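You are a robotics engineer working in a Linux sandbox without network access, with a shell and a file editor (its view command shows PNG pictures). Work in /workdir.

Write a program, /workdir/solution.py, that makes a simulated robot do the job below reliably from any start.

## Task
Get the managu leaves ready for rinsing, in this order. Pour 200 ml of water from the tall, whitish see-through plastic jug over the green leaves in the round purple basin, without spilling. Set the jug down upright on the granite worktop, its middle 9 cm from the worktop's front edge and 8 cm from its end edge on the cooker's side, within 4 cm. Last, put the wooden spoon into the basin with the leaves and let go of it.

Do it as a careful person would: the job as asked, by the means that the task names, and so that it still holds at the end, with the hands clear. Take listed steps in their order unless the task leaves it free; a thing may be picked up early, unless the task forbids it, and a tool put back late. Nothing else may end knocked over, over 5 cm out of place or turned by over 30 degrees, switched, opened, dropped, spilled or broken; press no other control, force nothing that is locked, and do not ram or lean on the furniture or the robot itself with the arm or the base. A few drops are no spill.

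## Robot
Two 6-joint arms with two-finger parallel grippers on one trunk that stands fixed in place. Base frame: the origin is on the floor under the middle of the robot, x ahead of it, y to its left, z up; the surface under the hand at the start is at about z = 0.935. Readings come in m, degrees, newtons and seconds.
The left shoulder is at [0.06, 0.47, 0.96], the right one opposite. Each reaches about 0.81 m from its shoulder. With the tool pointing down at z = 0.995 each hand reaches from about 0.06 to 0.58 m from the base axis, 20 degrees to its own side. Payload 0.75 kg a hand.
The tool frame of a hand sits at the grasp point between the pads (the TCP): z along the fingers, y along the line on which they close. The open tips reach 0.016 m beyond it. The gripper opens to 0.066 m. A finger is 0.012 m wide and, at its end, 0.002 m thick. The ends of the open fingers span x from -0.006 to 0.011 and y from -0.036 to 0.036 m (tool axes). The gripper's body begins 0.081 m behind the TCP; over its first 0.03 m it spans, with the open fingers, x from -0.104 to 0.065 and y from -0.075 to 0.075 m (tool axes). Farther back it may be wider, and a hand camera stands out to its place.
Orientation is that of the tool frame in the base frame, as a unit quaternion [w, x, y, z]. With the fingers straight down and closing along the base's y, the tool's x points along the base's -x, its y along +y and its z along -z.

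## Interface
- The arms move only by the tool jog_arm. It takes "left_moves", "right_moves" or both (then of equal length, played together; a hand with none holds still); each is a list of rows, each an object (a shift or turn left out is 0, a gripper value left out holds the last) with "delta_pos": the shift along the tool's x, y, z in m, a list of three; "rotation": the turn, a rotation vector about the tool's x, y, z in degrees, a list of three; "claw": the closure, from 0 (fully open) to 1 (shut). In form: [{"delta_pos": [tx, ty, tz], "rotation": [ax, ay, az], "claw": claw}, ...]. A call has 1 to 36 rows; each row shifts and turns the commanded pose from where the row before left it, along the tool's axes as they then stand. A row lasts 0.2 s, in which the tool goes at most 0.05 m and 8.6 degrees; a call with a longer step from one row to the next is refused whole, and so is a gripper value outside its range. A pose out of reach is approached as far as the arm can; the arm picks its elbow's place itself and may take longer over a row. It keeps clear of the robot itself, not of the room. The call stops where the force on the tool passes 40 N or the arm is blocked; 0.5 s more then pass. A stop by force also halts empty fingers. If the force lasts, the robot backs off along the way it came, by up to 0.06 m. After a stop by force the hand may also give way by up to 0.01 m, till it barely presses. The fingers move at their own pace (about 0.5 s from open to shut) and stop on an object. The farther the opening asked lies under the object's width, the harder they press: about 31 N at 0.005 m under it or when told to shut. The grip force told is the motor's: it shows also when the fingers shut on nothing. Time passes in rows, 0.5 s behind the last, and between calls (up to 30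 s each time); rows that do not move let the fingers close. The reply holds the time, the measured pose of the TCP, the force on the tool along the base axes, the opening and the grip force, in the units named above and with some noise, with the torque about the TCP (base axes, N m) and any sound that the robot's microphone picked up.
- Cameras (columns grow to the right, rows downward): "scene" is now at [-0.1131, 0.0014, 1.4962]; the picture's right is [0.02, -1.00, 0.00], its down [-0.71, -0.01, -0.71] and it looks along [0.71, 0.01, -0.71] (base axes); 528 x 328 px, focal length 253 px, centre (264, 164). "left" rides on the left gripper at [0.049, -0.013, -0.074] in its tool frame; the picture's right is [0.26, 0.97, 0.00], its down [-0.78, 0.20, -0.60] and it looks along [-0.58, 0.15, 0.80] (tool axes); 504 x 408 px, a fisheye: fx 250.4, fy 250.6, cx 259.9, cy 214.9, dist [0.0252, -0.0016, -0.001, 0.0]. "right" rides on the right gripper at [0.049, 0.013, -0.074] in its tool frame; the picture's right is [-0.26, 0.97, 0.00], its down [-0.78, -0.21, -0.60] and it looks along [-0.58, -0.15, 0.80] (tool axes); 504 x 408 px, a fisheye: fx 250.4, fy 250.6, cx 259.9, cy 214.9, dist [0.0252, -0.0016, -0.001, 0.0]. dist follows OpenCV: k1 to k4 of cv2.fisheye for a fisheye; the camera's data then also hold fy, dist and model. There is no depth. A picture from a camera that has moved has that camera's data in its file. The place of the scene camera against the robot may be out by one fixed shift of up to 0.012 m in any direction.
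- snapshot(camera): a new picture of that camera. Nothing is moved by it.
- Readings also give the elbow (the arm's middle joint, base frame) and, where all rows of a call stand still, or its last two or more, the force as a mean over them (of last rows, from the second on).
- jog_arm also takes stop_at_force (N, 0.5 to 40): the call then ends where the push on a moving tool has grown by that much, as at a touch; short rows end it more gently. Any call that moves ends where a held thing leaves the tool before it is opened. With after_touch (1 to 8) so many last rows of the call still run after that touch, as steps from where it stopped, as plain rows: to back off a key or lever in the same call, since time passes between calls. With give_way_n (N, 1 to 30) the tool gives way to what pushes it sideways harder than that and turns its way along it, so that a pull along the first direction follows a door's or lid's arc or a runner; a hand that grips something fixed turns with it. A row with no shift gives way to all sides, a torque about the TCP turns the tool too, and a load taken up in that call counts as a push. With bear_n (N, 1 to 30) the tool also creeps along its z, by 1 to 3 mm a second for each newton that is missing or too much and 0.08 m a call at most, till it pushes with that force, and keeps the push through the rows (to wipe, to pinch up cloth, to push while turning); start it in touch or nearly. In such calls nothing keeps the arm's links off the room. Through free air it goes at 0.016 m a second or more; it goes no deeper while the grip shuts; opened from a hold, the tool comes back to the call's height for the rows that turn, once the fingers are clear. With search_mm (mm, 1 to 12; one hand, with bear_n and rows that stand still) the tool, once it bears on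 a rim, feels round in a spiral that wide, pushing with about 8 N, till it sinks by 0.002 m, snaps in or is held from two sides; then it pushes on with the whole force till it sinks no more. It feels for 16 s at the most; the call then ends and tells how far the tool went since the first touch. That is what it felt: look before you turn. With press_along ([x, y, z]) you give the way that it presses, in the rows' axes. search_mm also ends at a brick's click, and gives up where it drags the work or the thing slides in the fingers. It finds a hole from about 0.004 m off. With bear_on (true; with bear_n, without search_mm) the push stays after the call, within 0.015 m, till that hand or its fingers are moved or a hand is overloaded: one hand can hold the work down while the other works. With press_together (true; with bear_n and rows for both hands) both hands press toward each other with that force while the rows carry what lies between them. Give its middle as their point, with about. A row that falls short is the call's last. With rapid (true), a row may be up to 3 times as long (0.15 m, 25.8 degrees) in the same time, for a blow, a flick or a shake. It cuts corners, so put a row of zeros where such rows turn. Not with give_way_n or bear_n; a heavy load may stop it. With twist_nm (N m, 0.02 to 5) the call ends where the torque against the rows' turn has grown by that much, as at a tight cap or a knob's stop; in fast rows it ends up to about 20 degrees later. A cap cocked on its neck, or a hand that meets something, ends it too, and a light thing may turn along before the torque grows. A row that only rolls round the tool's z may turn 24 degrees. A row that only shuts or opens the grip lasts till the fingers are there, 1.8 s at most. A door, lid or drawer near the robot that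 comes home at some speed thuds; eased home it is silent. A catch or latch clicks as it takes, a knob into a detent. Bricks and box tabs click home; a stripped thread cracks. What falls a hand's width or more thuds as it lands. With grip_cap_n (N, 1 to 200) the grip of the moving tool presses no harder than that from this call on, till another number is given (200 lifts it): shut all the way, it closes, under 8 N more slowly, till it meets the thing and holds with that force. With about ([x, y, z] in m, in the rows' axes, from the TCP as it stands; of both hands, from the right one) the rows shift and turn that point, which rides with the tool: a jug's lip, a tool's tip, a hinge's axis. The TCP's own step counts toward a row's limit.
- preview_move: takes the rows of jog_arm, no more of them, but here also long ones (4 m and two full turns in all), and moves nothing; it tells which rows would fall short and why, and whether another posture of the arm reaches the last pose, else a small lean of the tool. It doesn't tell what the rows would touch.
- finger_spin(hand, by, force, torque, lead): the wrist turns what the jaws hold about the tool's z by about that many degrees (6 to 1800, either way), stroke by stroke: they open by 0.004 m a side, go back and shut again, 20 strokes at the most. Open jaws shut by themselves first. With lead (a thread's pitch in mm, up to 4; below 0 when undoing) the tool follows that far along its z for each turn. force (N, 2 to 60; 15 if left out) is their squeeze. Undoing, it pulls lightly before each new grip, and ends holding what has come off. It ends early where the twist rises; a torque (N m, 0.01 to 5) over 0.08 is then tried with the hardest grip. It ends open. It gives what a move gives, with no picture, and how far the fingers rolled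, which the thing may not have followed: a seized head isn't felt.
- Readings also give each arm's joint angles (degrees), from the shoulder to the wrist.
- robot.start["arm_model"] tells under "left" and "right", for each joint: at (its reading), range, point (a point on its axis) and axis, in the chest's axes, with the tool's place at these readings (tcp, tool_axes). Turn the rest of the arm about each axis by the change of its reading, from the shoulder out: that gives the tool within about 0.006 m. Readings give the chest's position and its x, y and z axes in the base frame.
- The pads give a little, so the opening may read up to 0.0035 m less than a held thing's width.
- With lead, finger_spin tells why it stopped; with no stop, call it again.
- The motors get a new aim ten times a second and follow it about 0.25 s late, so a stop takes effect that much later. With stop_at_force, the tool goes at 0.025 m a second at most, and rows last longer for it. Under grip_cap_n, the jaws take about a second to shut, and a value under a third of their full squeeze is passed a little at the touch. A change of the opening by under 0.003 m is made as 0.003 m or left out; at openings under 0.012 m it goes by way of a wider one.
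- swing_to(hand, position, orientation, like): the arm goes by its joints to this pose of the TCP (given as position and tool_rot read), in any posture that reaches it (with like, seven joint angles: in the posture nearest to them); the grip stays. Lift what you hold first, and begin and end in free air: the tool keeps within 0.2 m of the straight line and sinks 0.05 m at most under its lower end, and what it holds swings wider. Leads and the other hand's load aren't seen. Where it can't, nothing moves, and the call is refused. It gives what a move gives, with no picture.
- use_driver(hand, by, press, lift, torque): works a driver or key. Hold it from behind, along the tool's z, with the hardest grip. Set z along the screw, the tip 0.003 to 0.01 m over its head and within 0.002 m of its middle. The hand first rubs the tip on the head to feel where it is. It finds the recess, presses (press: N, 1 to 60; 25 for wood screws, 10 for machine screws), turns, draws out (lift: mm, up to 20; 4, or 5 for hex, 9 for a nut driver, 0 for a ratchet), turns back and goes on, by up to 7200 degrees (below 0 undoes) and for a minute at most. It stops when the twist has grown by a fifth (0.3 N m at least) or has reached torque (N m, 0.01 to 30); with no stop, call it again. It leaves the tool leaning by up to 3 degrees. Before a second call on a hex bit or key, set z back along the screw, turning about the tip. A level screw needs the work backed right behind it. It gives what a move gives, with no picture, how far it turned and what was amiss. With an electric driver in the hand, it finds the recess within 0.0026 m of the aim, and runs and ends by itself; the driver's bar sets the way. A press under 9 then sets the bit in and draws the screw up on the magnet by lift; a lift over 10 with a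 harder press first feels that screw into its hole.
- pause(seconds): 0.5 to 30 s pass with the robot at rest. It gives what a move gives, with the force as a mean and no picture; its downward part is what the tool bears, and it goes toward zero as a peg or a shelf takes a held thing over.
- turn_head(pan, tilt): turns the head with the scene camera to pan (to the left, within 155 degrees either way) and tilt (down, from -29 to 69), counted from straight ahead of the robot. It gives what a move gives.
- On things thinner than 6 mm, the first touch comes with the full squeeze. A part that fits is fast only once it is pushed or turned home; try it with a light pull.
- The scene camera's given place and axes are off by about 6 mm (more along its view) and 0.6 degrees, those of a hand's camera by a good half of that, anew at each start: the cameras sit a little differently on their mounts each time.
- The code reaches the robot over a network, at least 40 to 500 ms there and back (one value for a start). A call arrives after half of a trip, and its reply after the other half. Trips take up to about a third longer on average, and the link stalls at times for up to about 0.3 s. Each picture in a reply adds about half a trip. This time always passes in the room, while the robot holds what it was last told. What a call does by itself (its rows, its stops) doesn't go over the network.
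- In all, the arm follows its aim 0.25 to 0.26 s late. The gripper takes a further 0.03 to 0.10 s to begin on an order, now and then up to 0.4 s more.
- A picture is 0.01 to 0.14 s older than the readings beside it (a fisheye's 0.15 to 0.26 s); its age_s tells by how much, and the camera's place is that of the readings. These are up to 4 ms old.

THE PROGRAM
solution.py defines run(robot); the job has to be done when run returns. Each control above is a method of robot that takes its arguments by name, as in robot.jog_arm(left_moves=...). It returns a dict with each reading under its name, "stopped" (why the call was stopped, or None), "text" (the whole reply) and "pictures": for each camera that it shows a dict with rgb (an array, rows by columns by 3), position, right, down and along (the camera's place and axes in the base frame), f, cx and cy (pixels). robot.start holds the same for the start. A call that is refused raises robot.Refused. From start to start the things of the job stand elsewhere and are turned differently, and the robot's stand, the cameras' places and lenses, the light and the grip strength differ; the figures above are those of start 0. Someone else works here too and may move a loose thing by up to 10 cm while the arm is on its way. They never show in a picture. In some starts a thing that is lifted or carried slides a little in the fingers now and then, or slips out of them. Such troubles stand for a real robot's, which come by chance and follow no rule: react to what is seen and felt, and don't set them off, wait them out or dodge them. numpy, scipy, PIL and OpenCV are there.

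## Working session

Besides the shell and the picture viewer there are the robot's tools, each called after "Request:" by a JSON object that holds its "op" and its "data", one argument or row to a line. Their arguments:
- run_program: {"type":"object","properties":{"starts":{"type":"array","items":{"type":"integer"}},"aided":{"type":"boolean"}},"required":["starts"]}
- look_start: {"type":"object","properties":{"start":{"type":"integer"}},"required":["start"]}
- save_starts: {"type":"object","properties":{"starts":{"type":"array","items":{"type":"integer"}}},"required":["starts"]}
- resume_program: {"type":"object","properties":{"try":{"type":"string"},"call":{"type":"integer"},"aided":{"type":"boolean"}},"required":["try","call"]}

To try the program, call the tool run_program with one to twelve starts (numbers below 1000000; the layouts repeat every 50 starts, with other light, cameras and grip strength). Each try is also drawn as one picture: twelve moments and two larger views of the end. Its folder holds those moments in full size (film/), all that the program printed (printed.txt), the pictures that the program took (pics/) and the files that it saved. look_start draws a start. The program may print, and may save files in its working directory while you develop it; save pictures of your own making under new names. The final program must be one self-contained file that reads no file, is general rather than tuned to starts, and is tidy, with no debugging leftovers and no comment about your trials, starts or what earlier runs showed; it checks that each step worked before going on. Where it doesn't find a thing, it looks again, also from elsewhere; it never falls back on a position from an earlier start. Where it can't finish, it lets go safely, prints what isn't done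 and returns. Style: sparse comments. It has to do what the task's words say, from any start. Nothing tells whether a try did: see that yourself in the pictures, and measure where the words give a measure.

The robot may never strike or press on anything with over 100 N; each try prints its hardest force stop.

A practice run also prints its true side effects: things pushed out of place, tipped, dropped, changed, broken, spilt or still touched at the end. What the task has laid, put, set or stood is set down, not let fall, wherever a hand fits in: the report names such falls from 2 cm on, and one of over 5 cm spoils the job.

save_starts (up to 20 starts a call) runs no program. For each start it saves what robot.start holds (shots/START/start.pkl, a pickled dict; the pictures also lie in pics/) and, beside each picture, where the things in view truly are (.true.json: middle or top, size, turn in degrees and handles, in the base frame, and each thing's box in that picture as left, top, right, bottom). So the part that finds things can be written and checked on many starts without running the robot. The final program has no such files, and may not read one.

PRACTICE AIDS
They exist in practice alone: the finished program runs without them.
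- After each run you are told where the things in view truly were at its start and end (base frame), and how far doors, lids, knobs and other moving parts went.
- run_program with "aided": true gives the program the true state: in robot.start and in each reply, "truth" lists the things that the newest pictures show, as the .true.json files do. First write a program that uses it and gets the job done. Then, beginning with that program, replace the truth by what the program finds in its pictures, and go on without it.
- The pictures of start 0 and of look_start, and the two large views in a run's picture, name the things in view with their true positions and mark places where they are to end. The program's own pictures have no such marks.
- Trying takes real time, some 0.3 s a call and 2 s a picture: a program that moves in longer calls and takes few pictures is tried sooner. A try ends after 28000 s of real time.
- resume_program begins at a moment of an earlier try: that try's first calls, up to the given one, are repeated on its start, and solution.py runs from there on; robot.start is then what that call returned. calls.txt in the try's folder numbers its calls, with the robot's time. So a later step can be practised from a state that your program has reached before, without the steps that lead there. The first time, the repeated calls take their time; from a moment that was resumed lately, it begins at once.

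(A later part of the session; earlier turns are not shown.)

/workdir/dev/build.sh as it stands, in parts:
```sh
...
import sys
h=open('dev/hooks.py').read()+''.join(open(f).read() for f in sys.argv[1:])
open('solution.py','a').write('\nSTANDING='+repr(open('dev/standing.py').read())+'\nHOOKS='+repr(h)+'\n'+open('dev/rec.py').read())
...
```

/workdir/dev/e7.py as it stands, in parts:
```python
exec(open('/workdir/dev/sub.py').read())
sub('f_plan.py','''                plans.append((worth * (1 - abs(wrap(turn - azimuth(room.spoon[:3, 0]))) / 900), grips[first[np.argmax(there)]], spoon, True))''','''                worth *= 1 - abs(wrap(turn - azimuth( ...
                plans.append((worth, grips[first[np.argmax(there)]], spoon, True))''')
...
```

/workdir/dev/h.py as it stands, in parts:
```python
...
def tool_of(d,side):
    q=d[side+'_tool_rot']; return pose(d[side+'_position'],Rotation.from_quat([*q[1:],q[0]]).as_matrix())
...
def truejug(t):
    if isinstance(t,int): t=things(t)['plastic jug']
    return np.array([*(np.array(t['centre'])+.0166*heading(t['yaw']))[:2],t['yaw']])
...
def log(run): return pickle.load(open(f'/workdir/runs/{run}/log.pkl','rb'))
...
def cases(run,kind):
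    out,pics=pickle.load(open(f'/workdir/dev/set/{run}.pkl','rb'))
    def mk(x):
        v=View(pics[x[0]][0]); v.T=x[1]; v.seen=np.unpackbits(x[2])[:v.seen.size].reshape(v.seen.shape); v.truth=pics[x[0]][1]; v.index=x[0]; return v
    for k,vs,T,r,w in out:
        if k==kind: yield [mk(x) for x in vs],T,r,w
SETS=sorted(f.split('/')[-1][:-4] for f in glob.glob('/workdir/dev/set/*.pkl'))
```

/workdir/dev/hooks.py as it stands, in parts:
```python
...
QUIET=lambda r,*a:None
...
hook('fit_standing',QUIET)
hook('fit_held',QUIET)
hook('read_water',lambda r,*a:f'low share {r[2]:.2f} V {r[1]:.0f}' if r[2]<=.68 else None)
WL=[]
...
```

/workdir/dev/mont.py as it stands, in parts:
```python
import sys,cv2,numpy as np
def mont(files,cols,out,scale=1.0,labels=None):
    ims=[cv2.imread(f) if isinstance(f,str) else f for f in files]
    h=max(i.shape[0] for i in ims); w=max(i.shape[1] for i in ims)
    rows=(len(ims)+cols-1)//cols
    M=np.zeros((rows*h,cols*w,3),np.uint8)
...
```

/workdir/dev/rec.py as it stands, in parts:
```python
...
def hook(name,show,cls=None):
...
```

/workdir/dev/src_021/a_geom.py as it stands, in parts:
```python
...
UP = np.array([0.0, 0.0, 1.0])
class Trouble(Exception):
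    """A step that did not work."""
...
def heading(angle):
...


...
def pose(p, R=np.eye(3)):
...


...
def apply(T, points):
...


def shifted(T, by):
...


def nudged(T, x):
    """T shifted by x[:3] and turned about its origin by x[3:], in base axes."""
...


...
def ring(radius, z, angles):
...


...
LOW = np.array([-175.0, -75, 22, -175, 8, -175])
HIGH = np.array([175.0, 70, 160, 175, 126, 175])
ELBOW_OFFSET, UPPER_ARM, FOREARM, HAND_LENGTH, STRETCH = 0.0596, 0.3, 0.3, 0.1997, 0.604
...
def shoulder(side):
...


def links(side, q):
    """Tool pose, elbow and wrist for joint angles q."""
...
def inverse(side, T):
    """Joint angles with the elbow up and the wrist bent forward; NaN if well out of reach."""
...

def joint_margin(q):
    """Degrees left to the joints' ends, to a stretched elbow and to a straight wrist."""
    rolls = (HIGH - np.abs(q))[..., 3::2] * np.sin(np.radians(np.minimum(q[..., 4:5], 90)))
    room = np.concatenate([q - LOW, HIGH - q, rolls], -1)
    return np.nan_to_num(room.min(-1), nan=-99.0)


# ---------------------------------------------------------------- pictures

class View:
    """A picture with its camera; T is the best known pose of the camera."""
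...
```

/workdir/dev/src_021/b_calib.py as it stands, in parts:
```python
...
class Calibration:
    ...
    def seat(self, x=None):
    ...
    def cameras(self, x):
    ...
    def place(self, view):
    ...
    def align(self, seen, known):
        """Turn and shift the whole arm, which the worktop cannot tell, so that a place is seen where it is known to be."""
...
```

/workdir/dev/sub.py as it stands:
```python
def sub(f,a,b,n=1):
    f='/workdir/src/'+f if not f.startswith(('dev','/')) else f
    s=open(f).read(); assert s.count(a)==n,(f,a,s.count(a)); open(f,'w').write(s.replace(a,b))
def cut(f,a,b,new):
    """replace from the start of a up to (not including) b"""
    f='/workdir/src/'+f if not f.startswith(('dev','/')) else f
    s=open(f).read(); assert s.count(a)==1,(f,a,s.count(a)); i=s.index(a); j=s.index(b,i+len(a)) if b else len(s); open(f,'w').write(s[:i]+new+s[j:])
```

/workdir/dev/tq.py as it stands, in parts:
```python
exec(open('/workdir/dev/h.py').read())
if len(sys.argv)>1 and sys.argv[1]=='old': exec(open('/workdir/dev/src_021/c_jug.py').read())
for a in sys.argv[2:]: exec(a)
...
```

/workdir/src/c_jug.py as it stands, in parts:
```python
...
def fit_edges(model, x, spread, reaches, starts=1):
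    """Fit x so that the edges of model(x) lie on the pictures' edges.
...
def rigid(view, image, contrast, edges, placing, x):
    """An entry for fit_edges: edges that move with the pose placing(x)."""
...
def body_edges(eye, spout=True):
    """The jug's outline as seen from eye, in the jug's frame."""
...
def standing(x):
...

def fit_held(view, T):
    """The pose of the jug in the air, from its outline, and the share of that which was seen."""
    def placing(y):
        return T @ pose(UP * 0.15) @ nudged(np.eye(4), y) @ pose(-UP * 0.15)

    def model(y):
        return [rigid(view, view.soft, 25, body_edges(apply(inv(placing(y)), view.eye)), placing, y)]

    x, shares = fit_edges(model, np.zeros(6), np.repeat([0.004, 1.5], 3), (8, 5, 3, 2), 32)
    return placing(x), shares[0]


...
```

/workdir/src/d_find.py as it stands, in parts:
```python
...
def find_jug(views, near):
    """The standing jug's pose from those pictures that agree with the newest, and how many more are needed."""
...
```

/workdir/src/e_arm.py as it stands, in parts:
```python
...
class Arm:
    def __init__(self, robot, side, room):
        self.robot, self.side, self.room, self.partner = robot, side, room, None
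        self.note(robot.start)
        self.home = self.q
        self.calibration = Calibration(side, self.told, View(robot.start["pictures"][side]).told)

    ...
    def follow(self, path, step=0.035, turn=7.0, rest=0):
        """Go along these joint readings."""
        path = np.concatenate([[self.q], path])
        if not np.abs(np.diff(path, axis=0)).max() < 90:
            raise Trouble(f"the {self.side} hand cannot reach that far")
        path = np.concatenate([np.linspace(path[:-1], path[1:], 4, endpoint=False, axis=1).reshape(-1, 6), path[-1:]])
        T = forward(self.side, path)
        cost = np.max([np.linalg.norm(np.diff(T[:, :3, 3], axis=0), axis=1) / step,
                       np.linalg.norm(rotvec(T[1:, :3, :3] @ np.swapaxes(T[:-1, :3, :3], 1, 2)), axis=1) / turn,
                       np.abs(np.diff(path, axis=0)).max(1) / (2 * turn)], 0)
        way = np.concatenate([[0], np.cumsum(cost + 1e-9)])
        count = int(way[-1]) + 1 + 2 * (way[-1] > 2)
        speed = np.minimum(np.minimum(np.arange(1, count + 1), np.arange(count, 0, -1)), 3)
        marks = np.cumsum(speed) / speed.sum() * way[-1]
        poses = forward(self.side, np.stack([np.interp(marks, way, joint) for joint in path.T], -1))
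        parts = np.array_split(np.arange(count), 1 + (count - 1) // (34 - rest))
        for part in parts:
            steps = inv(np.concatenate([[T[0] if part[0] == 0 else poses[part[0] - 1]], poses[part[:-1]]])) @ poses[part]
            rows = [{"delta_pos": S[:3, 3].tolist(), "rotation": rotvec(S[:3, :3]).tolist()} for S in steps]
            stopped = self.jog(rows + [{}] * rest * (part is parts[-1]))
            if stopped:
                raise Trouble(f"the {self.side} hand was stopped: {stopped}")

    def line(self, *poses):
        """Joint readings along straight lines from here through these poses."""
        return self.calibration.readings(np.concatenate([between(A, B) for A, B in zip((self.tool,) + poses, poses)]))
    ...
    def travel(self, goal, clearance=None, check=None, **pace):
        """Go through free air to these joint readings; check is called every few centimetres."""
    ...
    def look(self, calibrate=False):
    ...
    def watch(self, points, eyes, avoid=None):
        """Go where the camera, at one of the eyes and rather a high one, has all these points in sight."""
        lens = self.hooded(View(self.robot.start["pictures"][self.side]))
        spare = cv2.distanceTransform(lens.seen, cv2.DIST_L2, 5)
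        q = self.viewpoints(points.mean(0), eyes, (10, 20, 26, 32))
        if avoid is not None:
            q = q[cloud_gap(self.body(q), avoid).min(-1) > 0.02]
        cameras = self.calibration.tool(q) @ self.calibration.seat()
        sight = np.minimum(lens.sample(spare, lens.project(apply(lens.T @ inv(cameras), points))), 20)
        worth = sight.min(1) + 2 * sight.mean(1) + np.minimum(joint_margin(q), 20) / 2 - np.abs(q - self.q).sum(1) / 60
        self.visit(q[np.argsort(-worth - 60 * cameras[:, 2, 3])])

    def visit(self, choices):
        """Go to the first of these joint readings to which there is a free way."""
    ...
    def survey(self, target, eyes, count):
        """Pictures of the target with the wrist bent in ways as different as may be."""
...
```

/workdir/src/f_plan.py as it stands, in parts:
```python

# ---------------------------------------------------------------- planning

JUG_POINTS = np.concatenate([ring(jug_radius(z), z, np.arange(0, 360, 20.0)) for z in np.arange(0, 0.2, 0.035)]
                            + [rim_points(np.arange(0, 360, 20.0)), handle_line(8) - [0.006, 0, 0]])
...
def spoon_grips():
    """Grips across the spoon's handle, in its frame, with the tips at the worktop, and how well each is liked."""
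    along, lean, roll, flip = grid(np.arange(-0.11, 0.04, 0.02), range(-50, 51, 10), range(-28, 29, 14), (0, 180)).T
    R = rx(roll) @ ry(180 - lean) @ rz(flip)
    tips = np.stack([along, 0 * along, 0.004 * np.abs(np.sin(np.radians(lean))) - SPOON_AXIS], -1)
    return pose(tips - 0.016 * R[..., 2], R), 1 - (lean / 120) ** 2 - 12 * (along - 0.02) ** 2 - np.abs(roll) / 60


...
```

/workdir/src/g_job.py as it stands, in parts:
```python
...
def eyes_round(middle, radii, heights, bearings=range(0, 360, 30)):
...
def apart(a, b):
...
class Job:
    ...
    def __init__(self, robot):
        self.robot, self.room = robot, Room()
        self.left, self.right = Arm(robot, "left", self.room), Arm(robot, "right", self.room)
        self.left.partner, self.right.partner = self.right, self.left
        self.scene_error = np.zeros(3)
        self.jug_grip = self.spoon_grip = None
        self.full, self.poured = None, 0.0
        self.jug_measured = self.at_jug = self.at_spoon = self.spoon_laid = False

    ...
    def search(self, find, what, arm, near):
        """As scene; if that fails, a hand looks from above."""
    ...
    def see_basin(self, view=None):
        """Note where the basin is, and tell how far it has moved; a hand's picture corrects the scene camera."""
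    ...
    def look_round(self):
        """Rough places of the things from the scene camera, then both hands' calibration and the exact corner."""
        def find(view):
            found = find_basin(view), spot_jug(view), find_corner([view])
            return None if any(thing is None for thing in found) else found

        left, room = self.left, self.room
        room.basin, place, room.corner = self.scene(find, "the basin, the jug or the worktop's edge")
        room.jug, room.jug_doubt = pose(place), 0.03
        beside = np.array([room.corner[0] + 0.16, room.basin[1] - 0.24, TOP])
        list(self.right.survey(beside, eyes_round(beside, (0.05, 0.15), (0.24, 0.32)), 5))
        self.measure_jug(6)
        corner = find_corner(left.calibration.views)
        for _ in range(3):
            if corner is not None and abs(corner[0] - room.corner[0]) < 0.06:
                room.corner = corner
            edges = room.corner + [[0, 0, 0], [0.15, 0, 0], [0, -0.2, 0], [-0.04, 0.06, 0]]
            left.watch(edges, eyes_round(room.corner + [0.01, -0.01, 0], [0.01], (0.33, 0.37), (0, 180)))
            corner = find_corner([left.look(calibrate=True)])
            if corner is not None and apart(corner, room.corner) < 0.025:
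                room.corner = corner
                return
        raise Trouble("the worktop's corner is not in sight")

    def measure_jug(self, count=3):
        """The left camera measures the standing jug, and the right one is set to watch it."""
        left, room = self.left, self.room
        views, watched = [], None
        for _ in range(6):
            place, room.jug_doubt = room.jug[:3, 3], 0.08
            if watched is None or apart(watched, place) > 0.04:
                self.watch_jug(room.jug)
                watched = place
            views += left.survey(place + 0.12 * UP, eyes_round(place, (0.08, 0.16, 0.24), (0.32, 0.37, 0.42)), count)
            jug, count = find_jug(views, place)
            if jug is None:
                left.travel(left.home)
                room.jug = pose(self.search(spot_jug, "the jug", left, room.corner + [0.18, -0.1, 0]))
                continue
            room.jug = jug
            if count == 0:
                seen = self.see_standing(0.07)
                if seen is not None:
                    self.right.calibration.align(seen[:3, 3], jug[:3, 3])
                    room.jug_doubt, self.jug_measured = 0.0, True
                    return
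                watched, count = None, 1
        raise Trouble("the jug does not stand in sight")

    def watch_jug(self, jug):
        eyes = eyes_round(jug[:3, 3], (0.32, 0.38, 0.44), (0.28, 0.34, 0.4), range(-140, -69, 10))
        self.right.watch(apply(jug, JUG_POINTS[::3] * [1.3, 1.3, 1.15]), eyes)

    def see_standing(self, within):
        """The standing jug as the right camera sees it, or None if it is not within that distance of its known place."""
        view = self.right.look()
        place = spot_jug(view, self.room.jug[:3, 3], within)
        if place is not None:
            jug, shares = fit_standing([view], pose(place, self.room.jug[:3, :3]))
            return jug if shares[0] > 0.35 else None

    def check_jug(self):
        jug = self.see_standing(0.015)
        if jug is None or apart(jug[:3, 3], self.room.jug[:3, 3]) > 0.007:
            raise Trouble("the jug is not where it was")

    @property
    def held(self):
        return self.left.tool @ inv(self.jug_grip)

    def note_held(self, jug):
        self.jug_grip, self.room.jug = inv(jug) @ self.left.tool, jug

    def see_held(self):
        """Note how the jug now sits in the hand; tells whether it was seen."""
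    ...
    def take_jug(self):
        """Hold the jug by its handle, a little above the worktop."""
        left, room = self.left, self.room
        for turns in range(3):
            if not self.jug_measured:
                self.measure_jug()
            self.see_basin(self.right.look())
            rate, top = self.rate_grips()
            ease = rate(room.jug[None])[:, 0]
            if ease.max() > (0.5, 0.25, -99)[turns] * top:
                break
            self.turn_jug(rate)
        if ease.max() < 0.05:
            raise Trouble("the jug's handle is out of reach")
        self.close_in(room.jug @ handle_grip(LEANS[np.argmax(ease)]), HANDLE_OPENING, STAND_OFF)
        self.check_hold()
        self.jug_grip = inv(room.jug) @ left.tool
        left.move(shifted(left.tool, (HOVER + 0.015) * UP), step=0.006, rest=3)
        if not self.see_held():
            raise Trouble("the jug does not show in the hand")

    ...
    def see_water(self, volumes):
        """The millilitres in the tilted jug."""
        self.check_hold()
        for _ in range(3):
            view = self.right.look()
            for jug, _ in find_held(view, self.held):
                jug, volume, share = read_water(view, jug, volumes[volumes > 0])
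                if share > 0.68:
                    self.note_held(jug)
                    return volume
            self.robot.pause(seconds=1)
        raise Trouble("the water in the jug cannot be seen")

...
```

View /tmp/m.png

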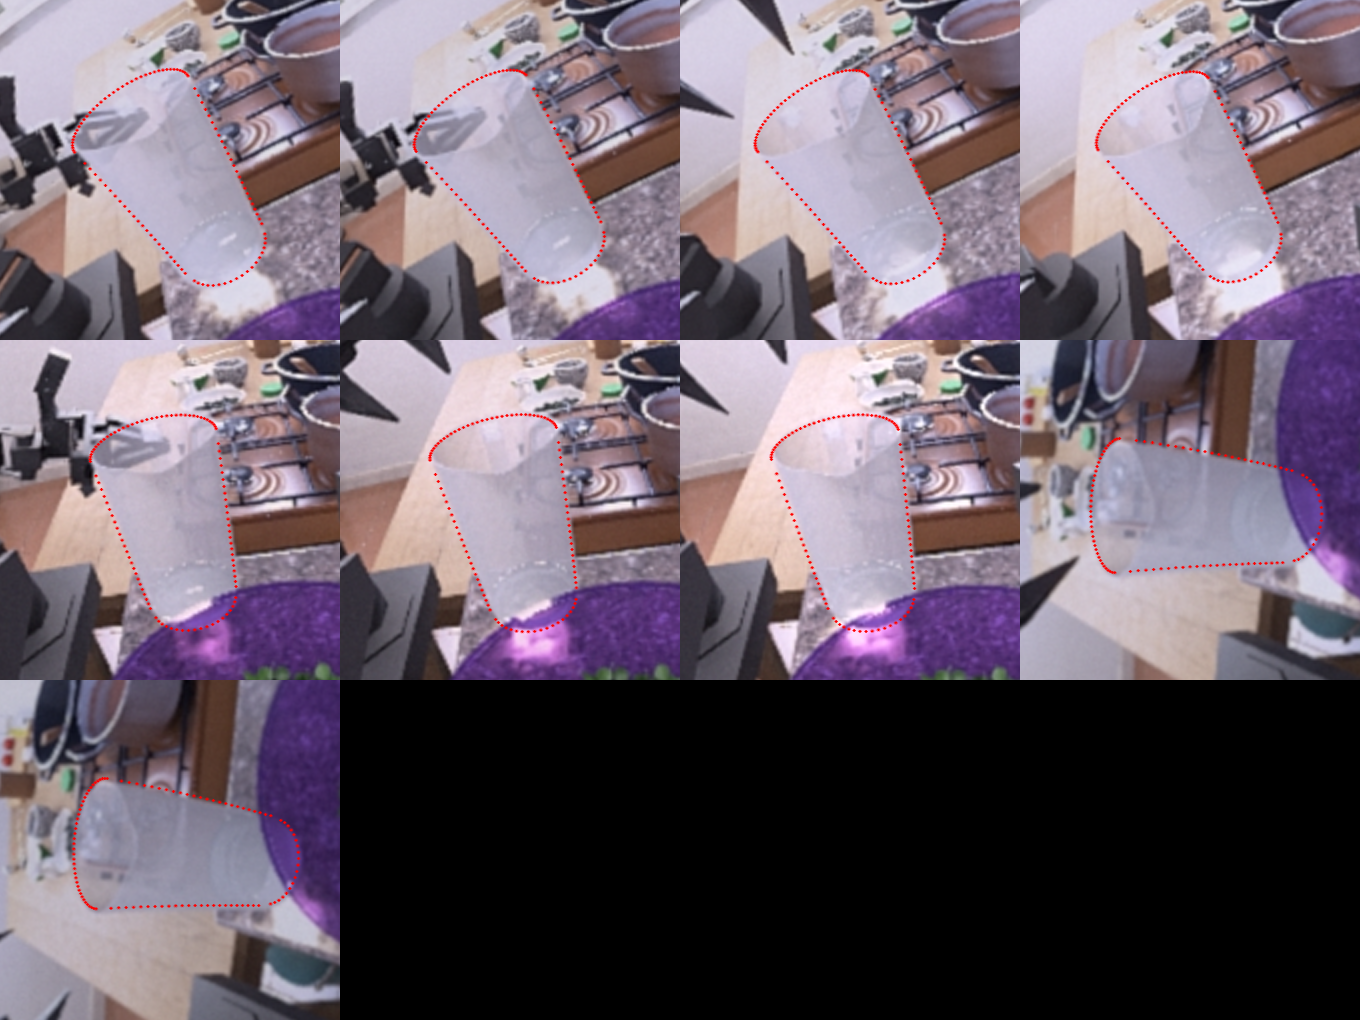

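```bash
cd /workdir; cat > /tmp/e.py <<'E'
exec(open('/workdir/dev/sub.py').read())
sub('c_jug.py','''def fit_held(view, T):''','''def refit_standing(view, T):
    """The standing jug's pose in one picture if it is about at T, and the share of its outline that shows."""
    def placing(y):
        return nudged(T, [*y, 0, 0, 0])

    def model(y):
        return [rigid(view, view.soft, 25, body_edges(apply(inv(placing(y)), view.eye)), placing, y)]

    x, shares = fit_edges(model, np.zeros(3), np.array([0.02, 0.02, 0.002]), (8, 4, 2), 32)
    return placing(x), shares[0]


def fit_held(view, T):''')
E
python3 /tmp/e.py; cat > /tmp/a.py <<'E'
exec(open('/workdir/dev/h.py').read())
rng=np.random.default_rng(0); bad=[]
for run in SETS:
    m=''; 
    for vs,T,r,w in cases(run,'stand'):
        t=vs[-1].truth.get('plastic jug')
        if len(vs)==1 and t:
            J,s=refit_standing(vs[0],standing(truejug(t)+[*rng.normal(size=2)*.006,0])); m+=' %.0f,%.0f(%d)'%(*1e3*(J[:2,3]-truejug(t)[:2]),100*s)
            for k in range(3):
                J2,s=refit_standing(vs[0],standing(truejug(t)+heading(rng.uniform(0,360))*rng.uniform(.03,.1)))
                if apart(J2[:3,3],J[:3,3])>.007: bad.append((s,apart(J2[:3,3],J[:3,3])))
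    print(run,m[:230],flush=True)
bad=np.array(bad); print(len(bad),np.percentile(bad[:,0],[50,90,99,100]),bad[np.argsort(-bad[:,0])[:6]])
E
python3 /tmp/a.py
```

```text
016_start1  -4,-2(82) -3,1(81) -3,0(86) -3,1(85) -3,1(87) -3,1(89) -3,1(92) -3,1(94) -3,1(91) -1,0(93)
016_start2  -8,-4(84) 4,-3(92) 4,-3(92) 4,-3(94) 4,-3(94) 4,-3(95) 4,-3(95) 4,-6(89) 4,-5(89) 4,-5(90) 4,-5(90) 4,-5(91) 4,-5(91) 4,-5(89) 4,-4(89) 4,-2(80)
016_start9  3,0(92) 2,-5(93) 2,-6(94) 2,-6(93) 2,-6(93) 2,-5(89) 2,-6(91) 2,-6(93) 3,-2(95)
018_start12  -3,-6(89) -3,-6(86) -0,-6(89) -0,-6(91) -1,-6(90) -1,-8(89) -1,-8(89) -1,-8(84) 0,-7(95)
018_start16  4,-2(84) -3,-3(84) -3,-3(85) -3,-3(84) -3,-3(84) -3,-3(85) -3,-3(86) -3,-3(86) -0,-2(79) -0,-2(79) -0,-4(76) -0,-3(77) -0,-3(73) -0,-5(71) -0,-2(80) -0,-3(82)
018_start2  -8,-4(88) 5,-3(94) 5,-3(92) 5,-3(96) 5,-3(93) 5,-3(95) 5,-3(97) 4,-5(94) 3,-4(93) 3,-4(96) 3,-3(94) 3,-3(93) 3,-3(94) 4,-2(95)
018_start30  2,-2(93) -2,-3(94) -2,-3(95) -2,-3(95) -2,-3(96) -2,-3(96) -2,-2(99) -1,-0(98)
018_start35  9,-0(89) 1,-1(88) 1,-1(90) 1,-1(91) 1,-1(91) 1,-1(90) 1,-2(90) 1,-1(91) 1,-1(91) 1,-1(94) 3,1(88) 3,1(91)
018_start8  -1,1(89) 3,-1(82) -2,-0(80) -2,-0(80) -2,0(81) -2,0(79) -3,-0(81) -3,-0(82) -2,0(77) -2,-2(96) -2,-1(97) -3,-1(97) -2,-1(94) -3,-1(86) -3,-1(98) -2,-1(98) -2,-1(97) -0,1(88)
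309 [0.3725 0.505  0.5842 0.6509] [[0.6509 0.0241]
 [0.598  0.0393]
 [0.5941 0.0538]
 [0.5842 0.0543]
 [0.5842 0.0543]
 [0.5701 0.03  ]]
```

```bash
cd /workdir; cat > /tmp/a.py <<'E'
exec(open('/workdir/dev/h.py').read())
L=log('018_start8'); d0=[d for n,kw,d in L[:157] if 'left_position' in d][-1]; T=tool_of(d0,'left'); print(d0['left_joint angles'])
for r in L[157][1]['left_moves']:
    T=T@pose(r.get('delta_pos',[0,0,0]),rot(r.get('rotation',[0,0,0]))); q=inverse('left',T); print(q.round(),(links('left',q)[2]-shoulder('left')).round(3))
print(L[157][2]['left_joint angles'],L[157][2]['left_position'],T[:3,3])
E
python3 /tmp/a.py; grep -h "NOTE\|STOPPED" runs/0{16,18,19,21,22}_*/printed.txt | grep -v thud | cut -c1-170
```

```text
[72.2, -41.4, 0.0, 103.7, -41.0, 88.6, 152.7]
[ 72. -42. 102. -40.  89. 153.] [ 0.032 -0.098  0.413]
[ 71. -43.  99. -39.  89. 152.] [ 0.028 -0.082  0.43 ]
[ 70. -45.  94. -38.  90. 152.] [ 0.02  -0.055  0.452]
[ 62. -46.  93. -30.  88. 148.] [ 0.019 -0.036  0.457]
[ 48. -49.  95. -17.  85. 142.] [ 0.022 -0.025  0.449]
[ 35. -51.  98.  -3.  83. 135.] [ 0.022 -0.015  0.44 ]
[ 21. -53. 101.  11.  80. 129.] [ 0.018 -0.007  0.43 ]
[  8. -55. 103.  24.  77. 122.] [ 0.013 -0.002  0.421]
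[ -3. -56. 105.  35.  75. 117.] [0.008 0.    0.414]
[-12. -58. 107.  44.  73. 112.] [0.004 0.001 0.406]
[-21. -59. 109.  53.  71. 108.] [0.  0.  0.4]
[-21. -58. 113.  53.  70. 108.] [0.02  0.008 0.382]
[-21. -57. 117.  52.  70. 108.] [0.038 0.015 0.363]
[-21. -56. 120.  52.  69. 108.] [0.05  0.019 0.349]
[-21. -56. 121.  52.  69. 108.] [0.055 0.021 0.342]
[-21. -56. 121.  52.  69. 108.] [0.055 0.021 0.342]
[-21. -56. 121.  52.  69. 108.] [0.055 0.021 0.342]
[-21. -56. 121.  52.  69. 108.] [0.055 0.021 0.342]
[-77.5, -58.3, 0.0, 108.5, 91.2, 111.0, 96.2] [0.2312, 0.3804, 1.3177] [0.2715 0.3927 1.2257]
[181 403] STOPPED stopped in row 4 (right hand): the held thing left the tool; the commanded pose is now the measured one
[212 487] STOPPED stopped in row 15 (right hand): the held thing left the tool; the commanded pose is now the measured one
[240 571] STOPPED stopped in row 4 (right hand): the held thing left the tool; the commanded pose is now the measured one
[187 345] STOPPED stopped in row 1 (right hand): the force on the tool passed its limit at 41 N (the readings are from after the stop); the commanded pose is now the meas
[288 633] STOPPED stopped in row 8 (right hand): the held thing left the tool; the commanded pose is now the measured one
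[143 280] STOPPED stopped in row 4 (right hand): the force on the tool passed its limit at 40 N (the readings are from after the stop); the commanded pose is now the meas
[168 337] STOPPED stopped in row 8 (right hand): the force on the tool passed its limit at 40 N (the readings are from after the stop); the commanded pose is now the meas
[199 400] STOPPED stopped in row 7 (right hand): the held thing left the tool; the commanded pose is now the measured one
[237 493] STOPPED stopped in row 7 (right hand): the held thing left the tool; the commanded pose is now the measured one
[157 305] NOTE left hand out of reach, approached as far as the arm can row 12 (row 12: the arm can't take that pose from this posture; short by 0.029 m and 4.0 degrees)
[56 118] STOPPED stopped in row 12 (right hand): the held thing left the tool; the commanded pose is now the measured one
[55 138] STOPPED stopped in row 6 (right hand): the held thing left the tool; the commanded pose is now the measured one
[85 210] STOPPED stopped in row 1 (right hand): the held thing left the tool; the commanded pose is now the measured one
[70 164] STOPPED stopped in row 8 (right hand): the held thing left the tool; the commanded pose is now the measured one
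```

```bash
cd /workdir; cat > /tmp/e.py <<'E'
exec(open('/workdir/dev/sub.py').read())
cut('a_geom.py','def joint_margin(q):','# ------','''def joint_margin(q):
    """Degrees left to the joints' ends, to a stretched elbow, to a straight wrist and to a wrist over the shoulder."""
    rolls = (HIGH - np.abs(q))[..., 3::2] * np.sin(np.radians(np.minimum(q[..., 4:5], 90)))
    lift, fore = np.radians(q[..., 1:2]), np.radians(q[..., 1:2] + q[..., 2:3])
    reach = ELBOW_OFFSET * np.cos(lift) + UPPER_ARM * np.sin(lift) + FOREARM * np.sin(fore)
    room = np.concatenate([q - LOW, HIGH - q, rolls, 400 * (reach - 0.035)], -1)
    return np.nan_to_num(room.min(-1), nan=-99.0)


''')
sub('e_arm.py','''                raise Trouble(f"the {self.side} hand was stopped: {stopped}")
''','''                raise Trouble(f"the {self.side} hand was stopped: {stopped}")
        if np.linalg.norm((self.told - T[-1])[:3, 3]) > 0.05:
            raise Trouble(f"the {self.side} hand did not get to its place")
''')
sub('e_arm.py','''        self.home = self.q
''','''        self.home, self.poor_eyes = self.q, []
''')
sub('e_arm.py','''        self.visit(q[np.argsort(-worth - 60 * cameras[:, 2, 3])])
''','''        worth -= 30 * sum(np.linalg.norm(cameras[:, :3, 3] - eye, axis=1) < 0.05 for eye in self.poor_eyes)
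        self.visit(q[np.argsort(-worth - 60 * cameras[:, 2, 3])])

    def unseen(self, what):
        """The trouble of not seeing something; the next look is to be from elsewhere."""
        self.poor_eyes.append((self.tool @ self.calibration.seat())[:3, 3])
        return Trouble(f"{what} is not seen")
''')
cut('g_job.py','    def measure_jug(self, count=3):','    @property','''    def measure_jug(self, count=3):
        """The left camera measures the standing jug."""
        left, room = self.left, self.room
        views = []
        for _ in range(6):
            place, room.jug_doubt = room.jug[:3, 3], 0.08
            views += left.survey(place + 0.12 * UP, eyes_round(place, (0.08, 0.16, 0.24), (0.32, 0.37, 0.42)), count)
            jug, count = find_jug(views, place)
            if jug is None:
                left.travel(left.home)
                jug = pose(self.search(spot_jug, "the jug", left, room.corner + [0.18, -0.1, 0]))
            room.jug = jug
            if count == 0:
                room.jug_doubt = 0.0
                return
        raise Trouble("the jug does not stand in sight")

    def fix_on_jug(self, count=3):
        """Measure the jug, with the right camera set to watch it and made to agree on its place."""
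        room = self.room
        for _ in range(3):
            self.watch_jug(room.jug)
            watched = room.jug[:3, 3]
            self.measure_jug(count)
            if apart(watched, room.jug[:3, 3]) < 0.05:
                break
        self.right.calibration.align(self.see_standing(0.025), room.jug[:3, 3])
        self.jug_fixed = True

    def watch_jug(self, jug):
        eyes = eyes_round(jug[:3, 3], (0.32, 0.38, 0.44), (0.28, 0.34, 0.4), range(-140, -69, 10))
        self.right.watch(apply(jug, JUG_POINTS[::3] * [1.3, 1.3, 1.15]), eyes)

    def see_standing(self, off):
        """Where the right camera sees the standing jug, which may be about so far off its known place."""
        view = self.right.look()
        shifts = np.concatenate([[np.zeros(3)], ring(off, 0, np.arange(0, 360, 60.0))])
        jug, share = max((refit_standing(view, T) for T in shifted(self.room.jug, shifts)), key=lambda fit: fit[1])
        if share < 0.62:
            raise self.right.unseen("the jug at its known place")
        return jug[:3, 3]

    def check_jug(self):
        if apart(self.see_standing(0.01), self.room.jug[:3, 3]) > 0.007:
            raise Trouble("the jug was moved")

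''')
sub('g_job.py','        self.measure_jug(6)\n','        self.fix_on_jug(6)\n')
sub('g_job.py','''            if not self.jug_measured:
                self.measure_jug()
            self.see_basin(self.right.look())''','''            if not self.jug_fixed:
                self.fix_on_jug()
            self.see_basin(self.right.look())''')
sub('g_job.py','''        if not self.jug_measured:
            self.measure_jug()
        return apart''','''        self.measure_jug()
        return apart''')
s=open('/workdir/src/g_job.py').read().replace('jug_measured','jug_fixed').replace('raise Trouble("the jug does not show in the hand")','raise self.right.unseen("the jug in the hand")').replace('raise Trouble("the water in the jug cannot be seen")','raise self.right.unseen("the water in the jug")')
open('/workdir/src/g_job.py','w').write(s)
sub('f_plan.py','- np.abs(roll) / 60','- (np.abs(roll) / 37) ** 1.5')
sub('dev/hooks.py',"hook('fit_held',QUIET)","hook('fit_held',QUIET)\nhook('see_standing',lambda r,j,off:f'align {(1e3*(r-j.room.jug[:3,3]))[:2].round()}' if off>.02 and apart(r,j.room.jug[:3,3])>.012 else None,Job)")
E
python3 /tmp/e.py; cat dev/feas.py; grep -n "def place_jug" -B6 -A12 src/g_job.py
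```

```text
exec(open('/workdir/dev/h.py').read())
rng=np.random.default_rng(int(sys.argv[1])); jit=float(sys.argv[2])
for s in (map(int,sys.argv[3].split(',')) if len(sys.argv)>3 else range(40)):
    r=Fake(); r.start=start(s); job=Job(r); room=job.room; T=things(s); t0=time.time()
    L,R=job.left,job.right
    if jit:
        for a in (L,R): a.calibration.x[:6]=rng.normal(size=6)*Calibration.SPREAD[:6]*[0,0,0,1,1,1]
    room.corner=np.array([*corner(s),TOP]); room.basin=np.array([*T['purple basin']['centre'][:2],TOP]); room.jug=standing(truejug(s)); room.jug_doubt=0
    sp=T['wooden spoon']; room.spoon=pose([*sp['centre'][:2],TOP+SPOON_AXIS],rz(sp['yaw']))
    goal=job.goal(); rate,top=job.rate_grips(); w=rate(room.jug[None])[:,0]; msg='w %.2f/%.2f'%(w.max(),top)
    if w.max()<=.5*top:
        here=room.jug[:3,3]
        places = np.array([here, (here + goal) / 2, goal, goal + [0.06, 0, 0], goal + [0.12, 0, 0]])
        places = places[np.all((places - room.corner)[:, :2] * [1, -1] > 0.062, 1)]
        e,g,path=plan_turn(L,room,places,lambda j:rate(j).max(0))
        msg+=' TURN %.2f'%e
        if e>0: room.jug=shifted(path[-1],-HOVER*UP); w=rate(room.jug[None])[:,0]; msg+=' to %d w %.2f'%(azimuth(room.jug[:3,0]),w.max())
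    lean=LEANS[np.argmax(w)]; g=handle_grip(lean)
    e,spot,b=plan_pour(L,room,g); msg+=' lean %d pour %.2f b%d'%(lean,e,b)
    e,path=plan_carry(L,room,shifted(room.jug,.04*UP),pouring(spot,b,np.array([0.])),g); msg+=' carry %.2f h%.2f t%d q5 %d'%(e,path[:,2,3].max()-TOP,max(map(tilt_of,path)),L.calibration.readings(path@g)[:,4].min())
    goals=job.goal_poses(); ease=taking_ease(L,room,goals,g)
    st=tipped(pouring(spot,b,80.),.55*LIP,-30)
    e,path=plan_carry(L,room,st,shifted(goals[ease>min(.8,ease.max()-.1)],HOVER*UP),g); msg+=' back %.2f y%d rise %.2f'%(e,azimuth(path[-1,:3,0]),path[12,2,3]-(path[0,2,3]+path[-1,2,3])/2)
    room.jug=shifted(path[-1],-HOVER*UP); X,Y=np.meshgrid(PLAN_X,PLAN_Y,indexing='ij'); room.free=np.maximum(np.min([np.hypot(X-room.corner[0]-a,Y-room.corner[1]-b)-.05 for a,b in ((.11,-.78),(.24,-.76),(.07,-.9),(.356,-.49),(.38,-.5),(.45,-.5),(.42,-.35))],0),0); g,to=plan_spoon(R,room) if len(sys.argv)<5 else (None,None)
    print(s,'yaw %d'%truejug(s)[2],msg,'| spoon',g is not None and ('%.2f %d %d'%(g[0,3],np.degrees(np.arcsin(g[0,2])),np.degrees(np.arcsin(g[1,2])))),'' if to is None else 'SHIFT %d'%azimuth(to[:3,0]),'%.0fs'%(time.time()-t0),flush=True)
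361-        self.leave_jug()
362-
363-    def jug_in_place(self):
364-        self.measure_jug()
365-        return apart(apply(self.room.jug, JUG_MIDDLE), self.goal()) < 0.02
366-
367:    def place_jug(self):
368-        if self.jug_grip is None and not self.jug_in_place():
369-            self.take_jug()
370-        if self.jug_grip is not None:
371-            self.set_jug_down()
372-        if not self.jug_in_place():
373-            raise Trouble("the jug does not stand at its place")
374-        self.left.travel(self.left.home)
375-
376-    # ---- the spoon
377-
378-    def measure_spoon(self):
379-        right, room = self.right, self.room
```

```bash
cd /workdir; ls; ls dev src runs | head -120; wc -l src/*.py; cat dev/build.sh
```

```text
__pycache__
dev
pics
runs
shots
solution.py
src
start0
dev:
D.pkl
O.pkl
a.png
ba.pkl
build.sh
cam.py
dropf.py
e1.py
e2.py
e3.py
e4.py
e5.py
e6.py
e7.py
enh.py
feas.py
free.pkl
gmap.pkl
gmap.py
h.py
hooks.py
inhand.py
lib0.py
m1.png
mk_replay.py
mkset.py
mont.py
moved.py
rec.py
replay.py
set
slips.py
sp.py
spf.py
src_018
src_021
standing.py
sub.py
summ.py
t.py
t2.py
tl.py
tq.py
ts.py
tw.py
wdata.py
wt.py
wtrack.py
x_collect.py
x_drop.py
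x_hand.py
x_spoon.py

runs:
003_start0
004_start0
005_start0
005_start10
005_start27
006_start0
007_start0
008_start0
009_start0
010_start0
011_start0
012_start0
013_start0
014_start0
015_start1
015_start2
015_start7
015_start9
016_start1
016_start2
016_start9
017_start2
018_start12
018_start16
018_start2
018_start30
018_start35
018_start8
019_start16
019_start2
019_start20
019_start30
019_start35
020_start16
021_start11
021_start15
021_start21
021_start6
021_start9
022_start11
022_start21
022_start6
022_start9
023_start6
024_start6

src:
a_geom.py
b_calib.py
c_jug.py
d_find.py
e_arm.py
f_plan.py
g_job.py
  242 src/a_geom.py
  120 src/b_calib.py
  272 src/c_jug.py
  191 src/d_find.py
  281 src/e_arm.py
  213 src/f_plan.py
  527 src/g_job.py
 1846 total
#!/bin/bash
cd /workdir; cat src/[a-y]_*.py > solution.py
if [ "$1" != final ]; then python3 - "$@" <<'P'
import sys
h=open('dev/hooks.py').read()+''.join(open(f).read() for f in sys.argv[1:])
open('solution.py','a').write('\nSTANDING='+repr(open('dev/standing.py').read())+'\nHOOKS='+repr(h)+'\n'+open('dev/rec.py').read())
P
fi
python3 -m py_compile solution.py && wc -l solution.py
```

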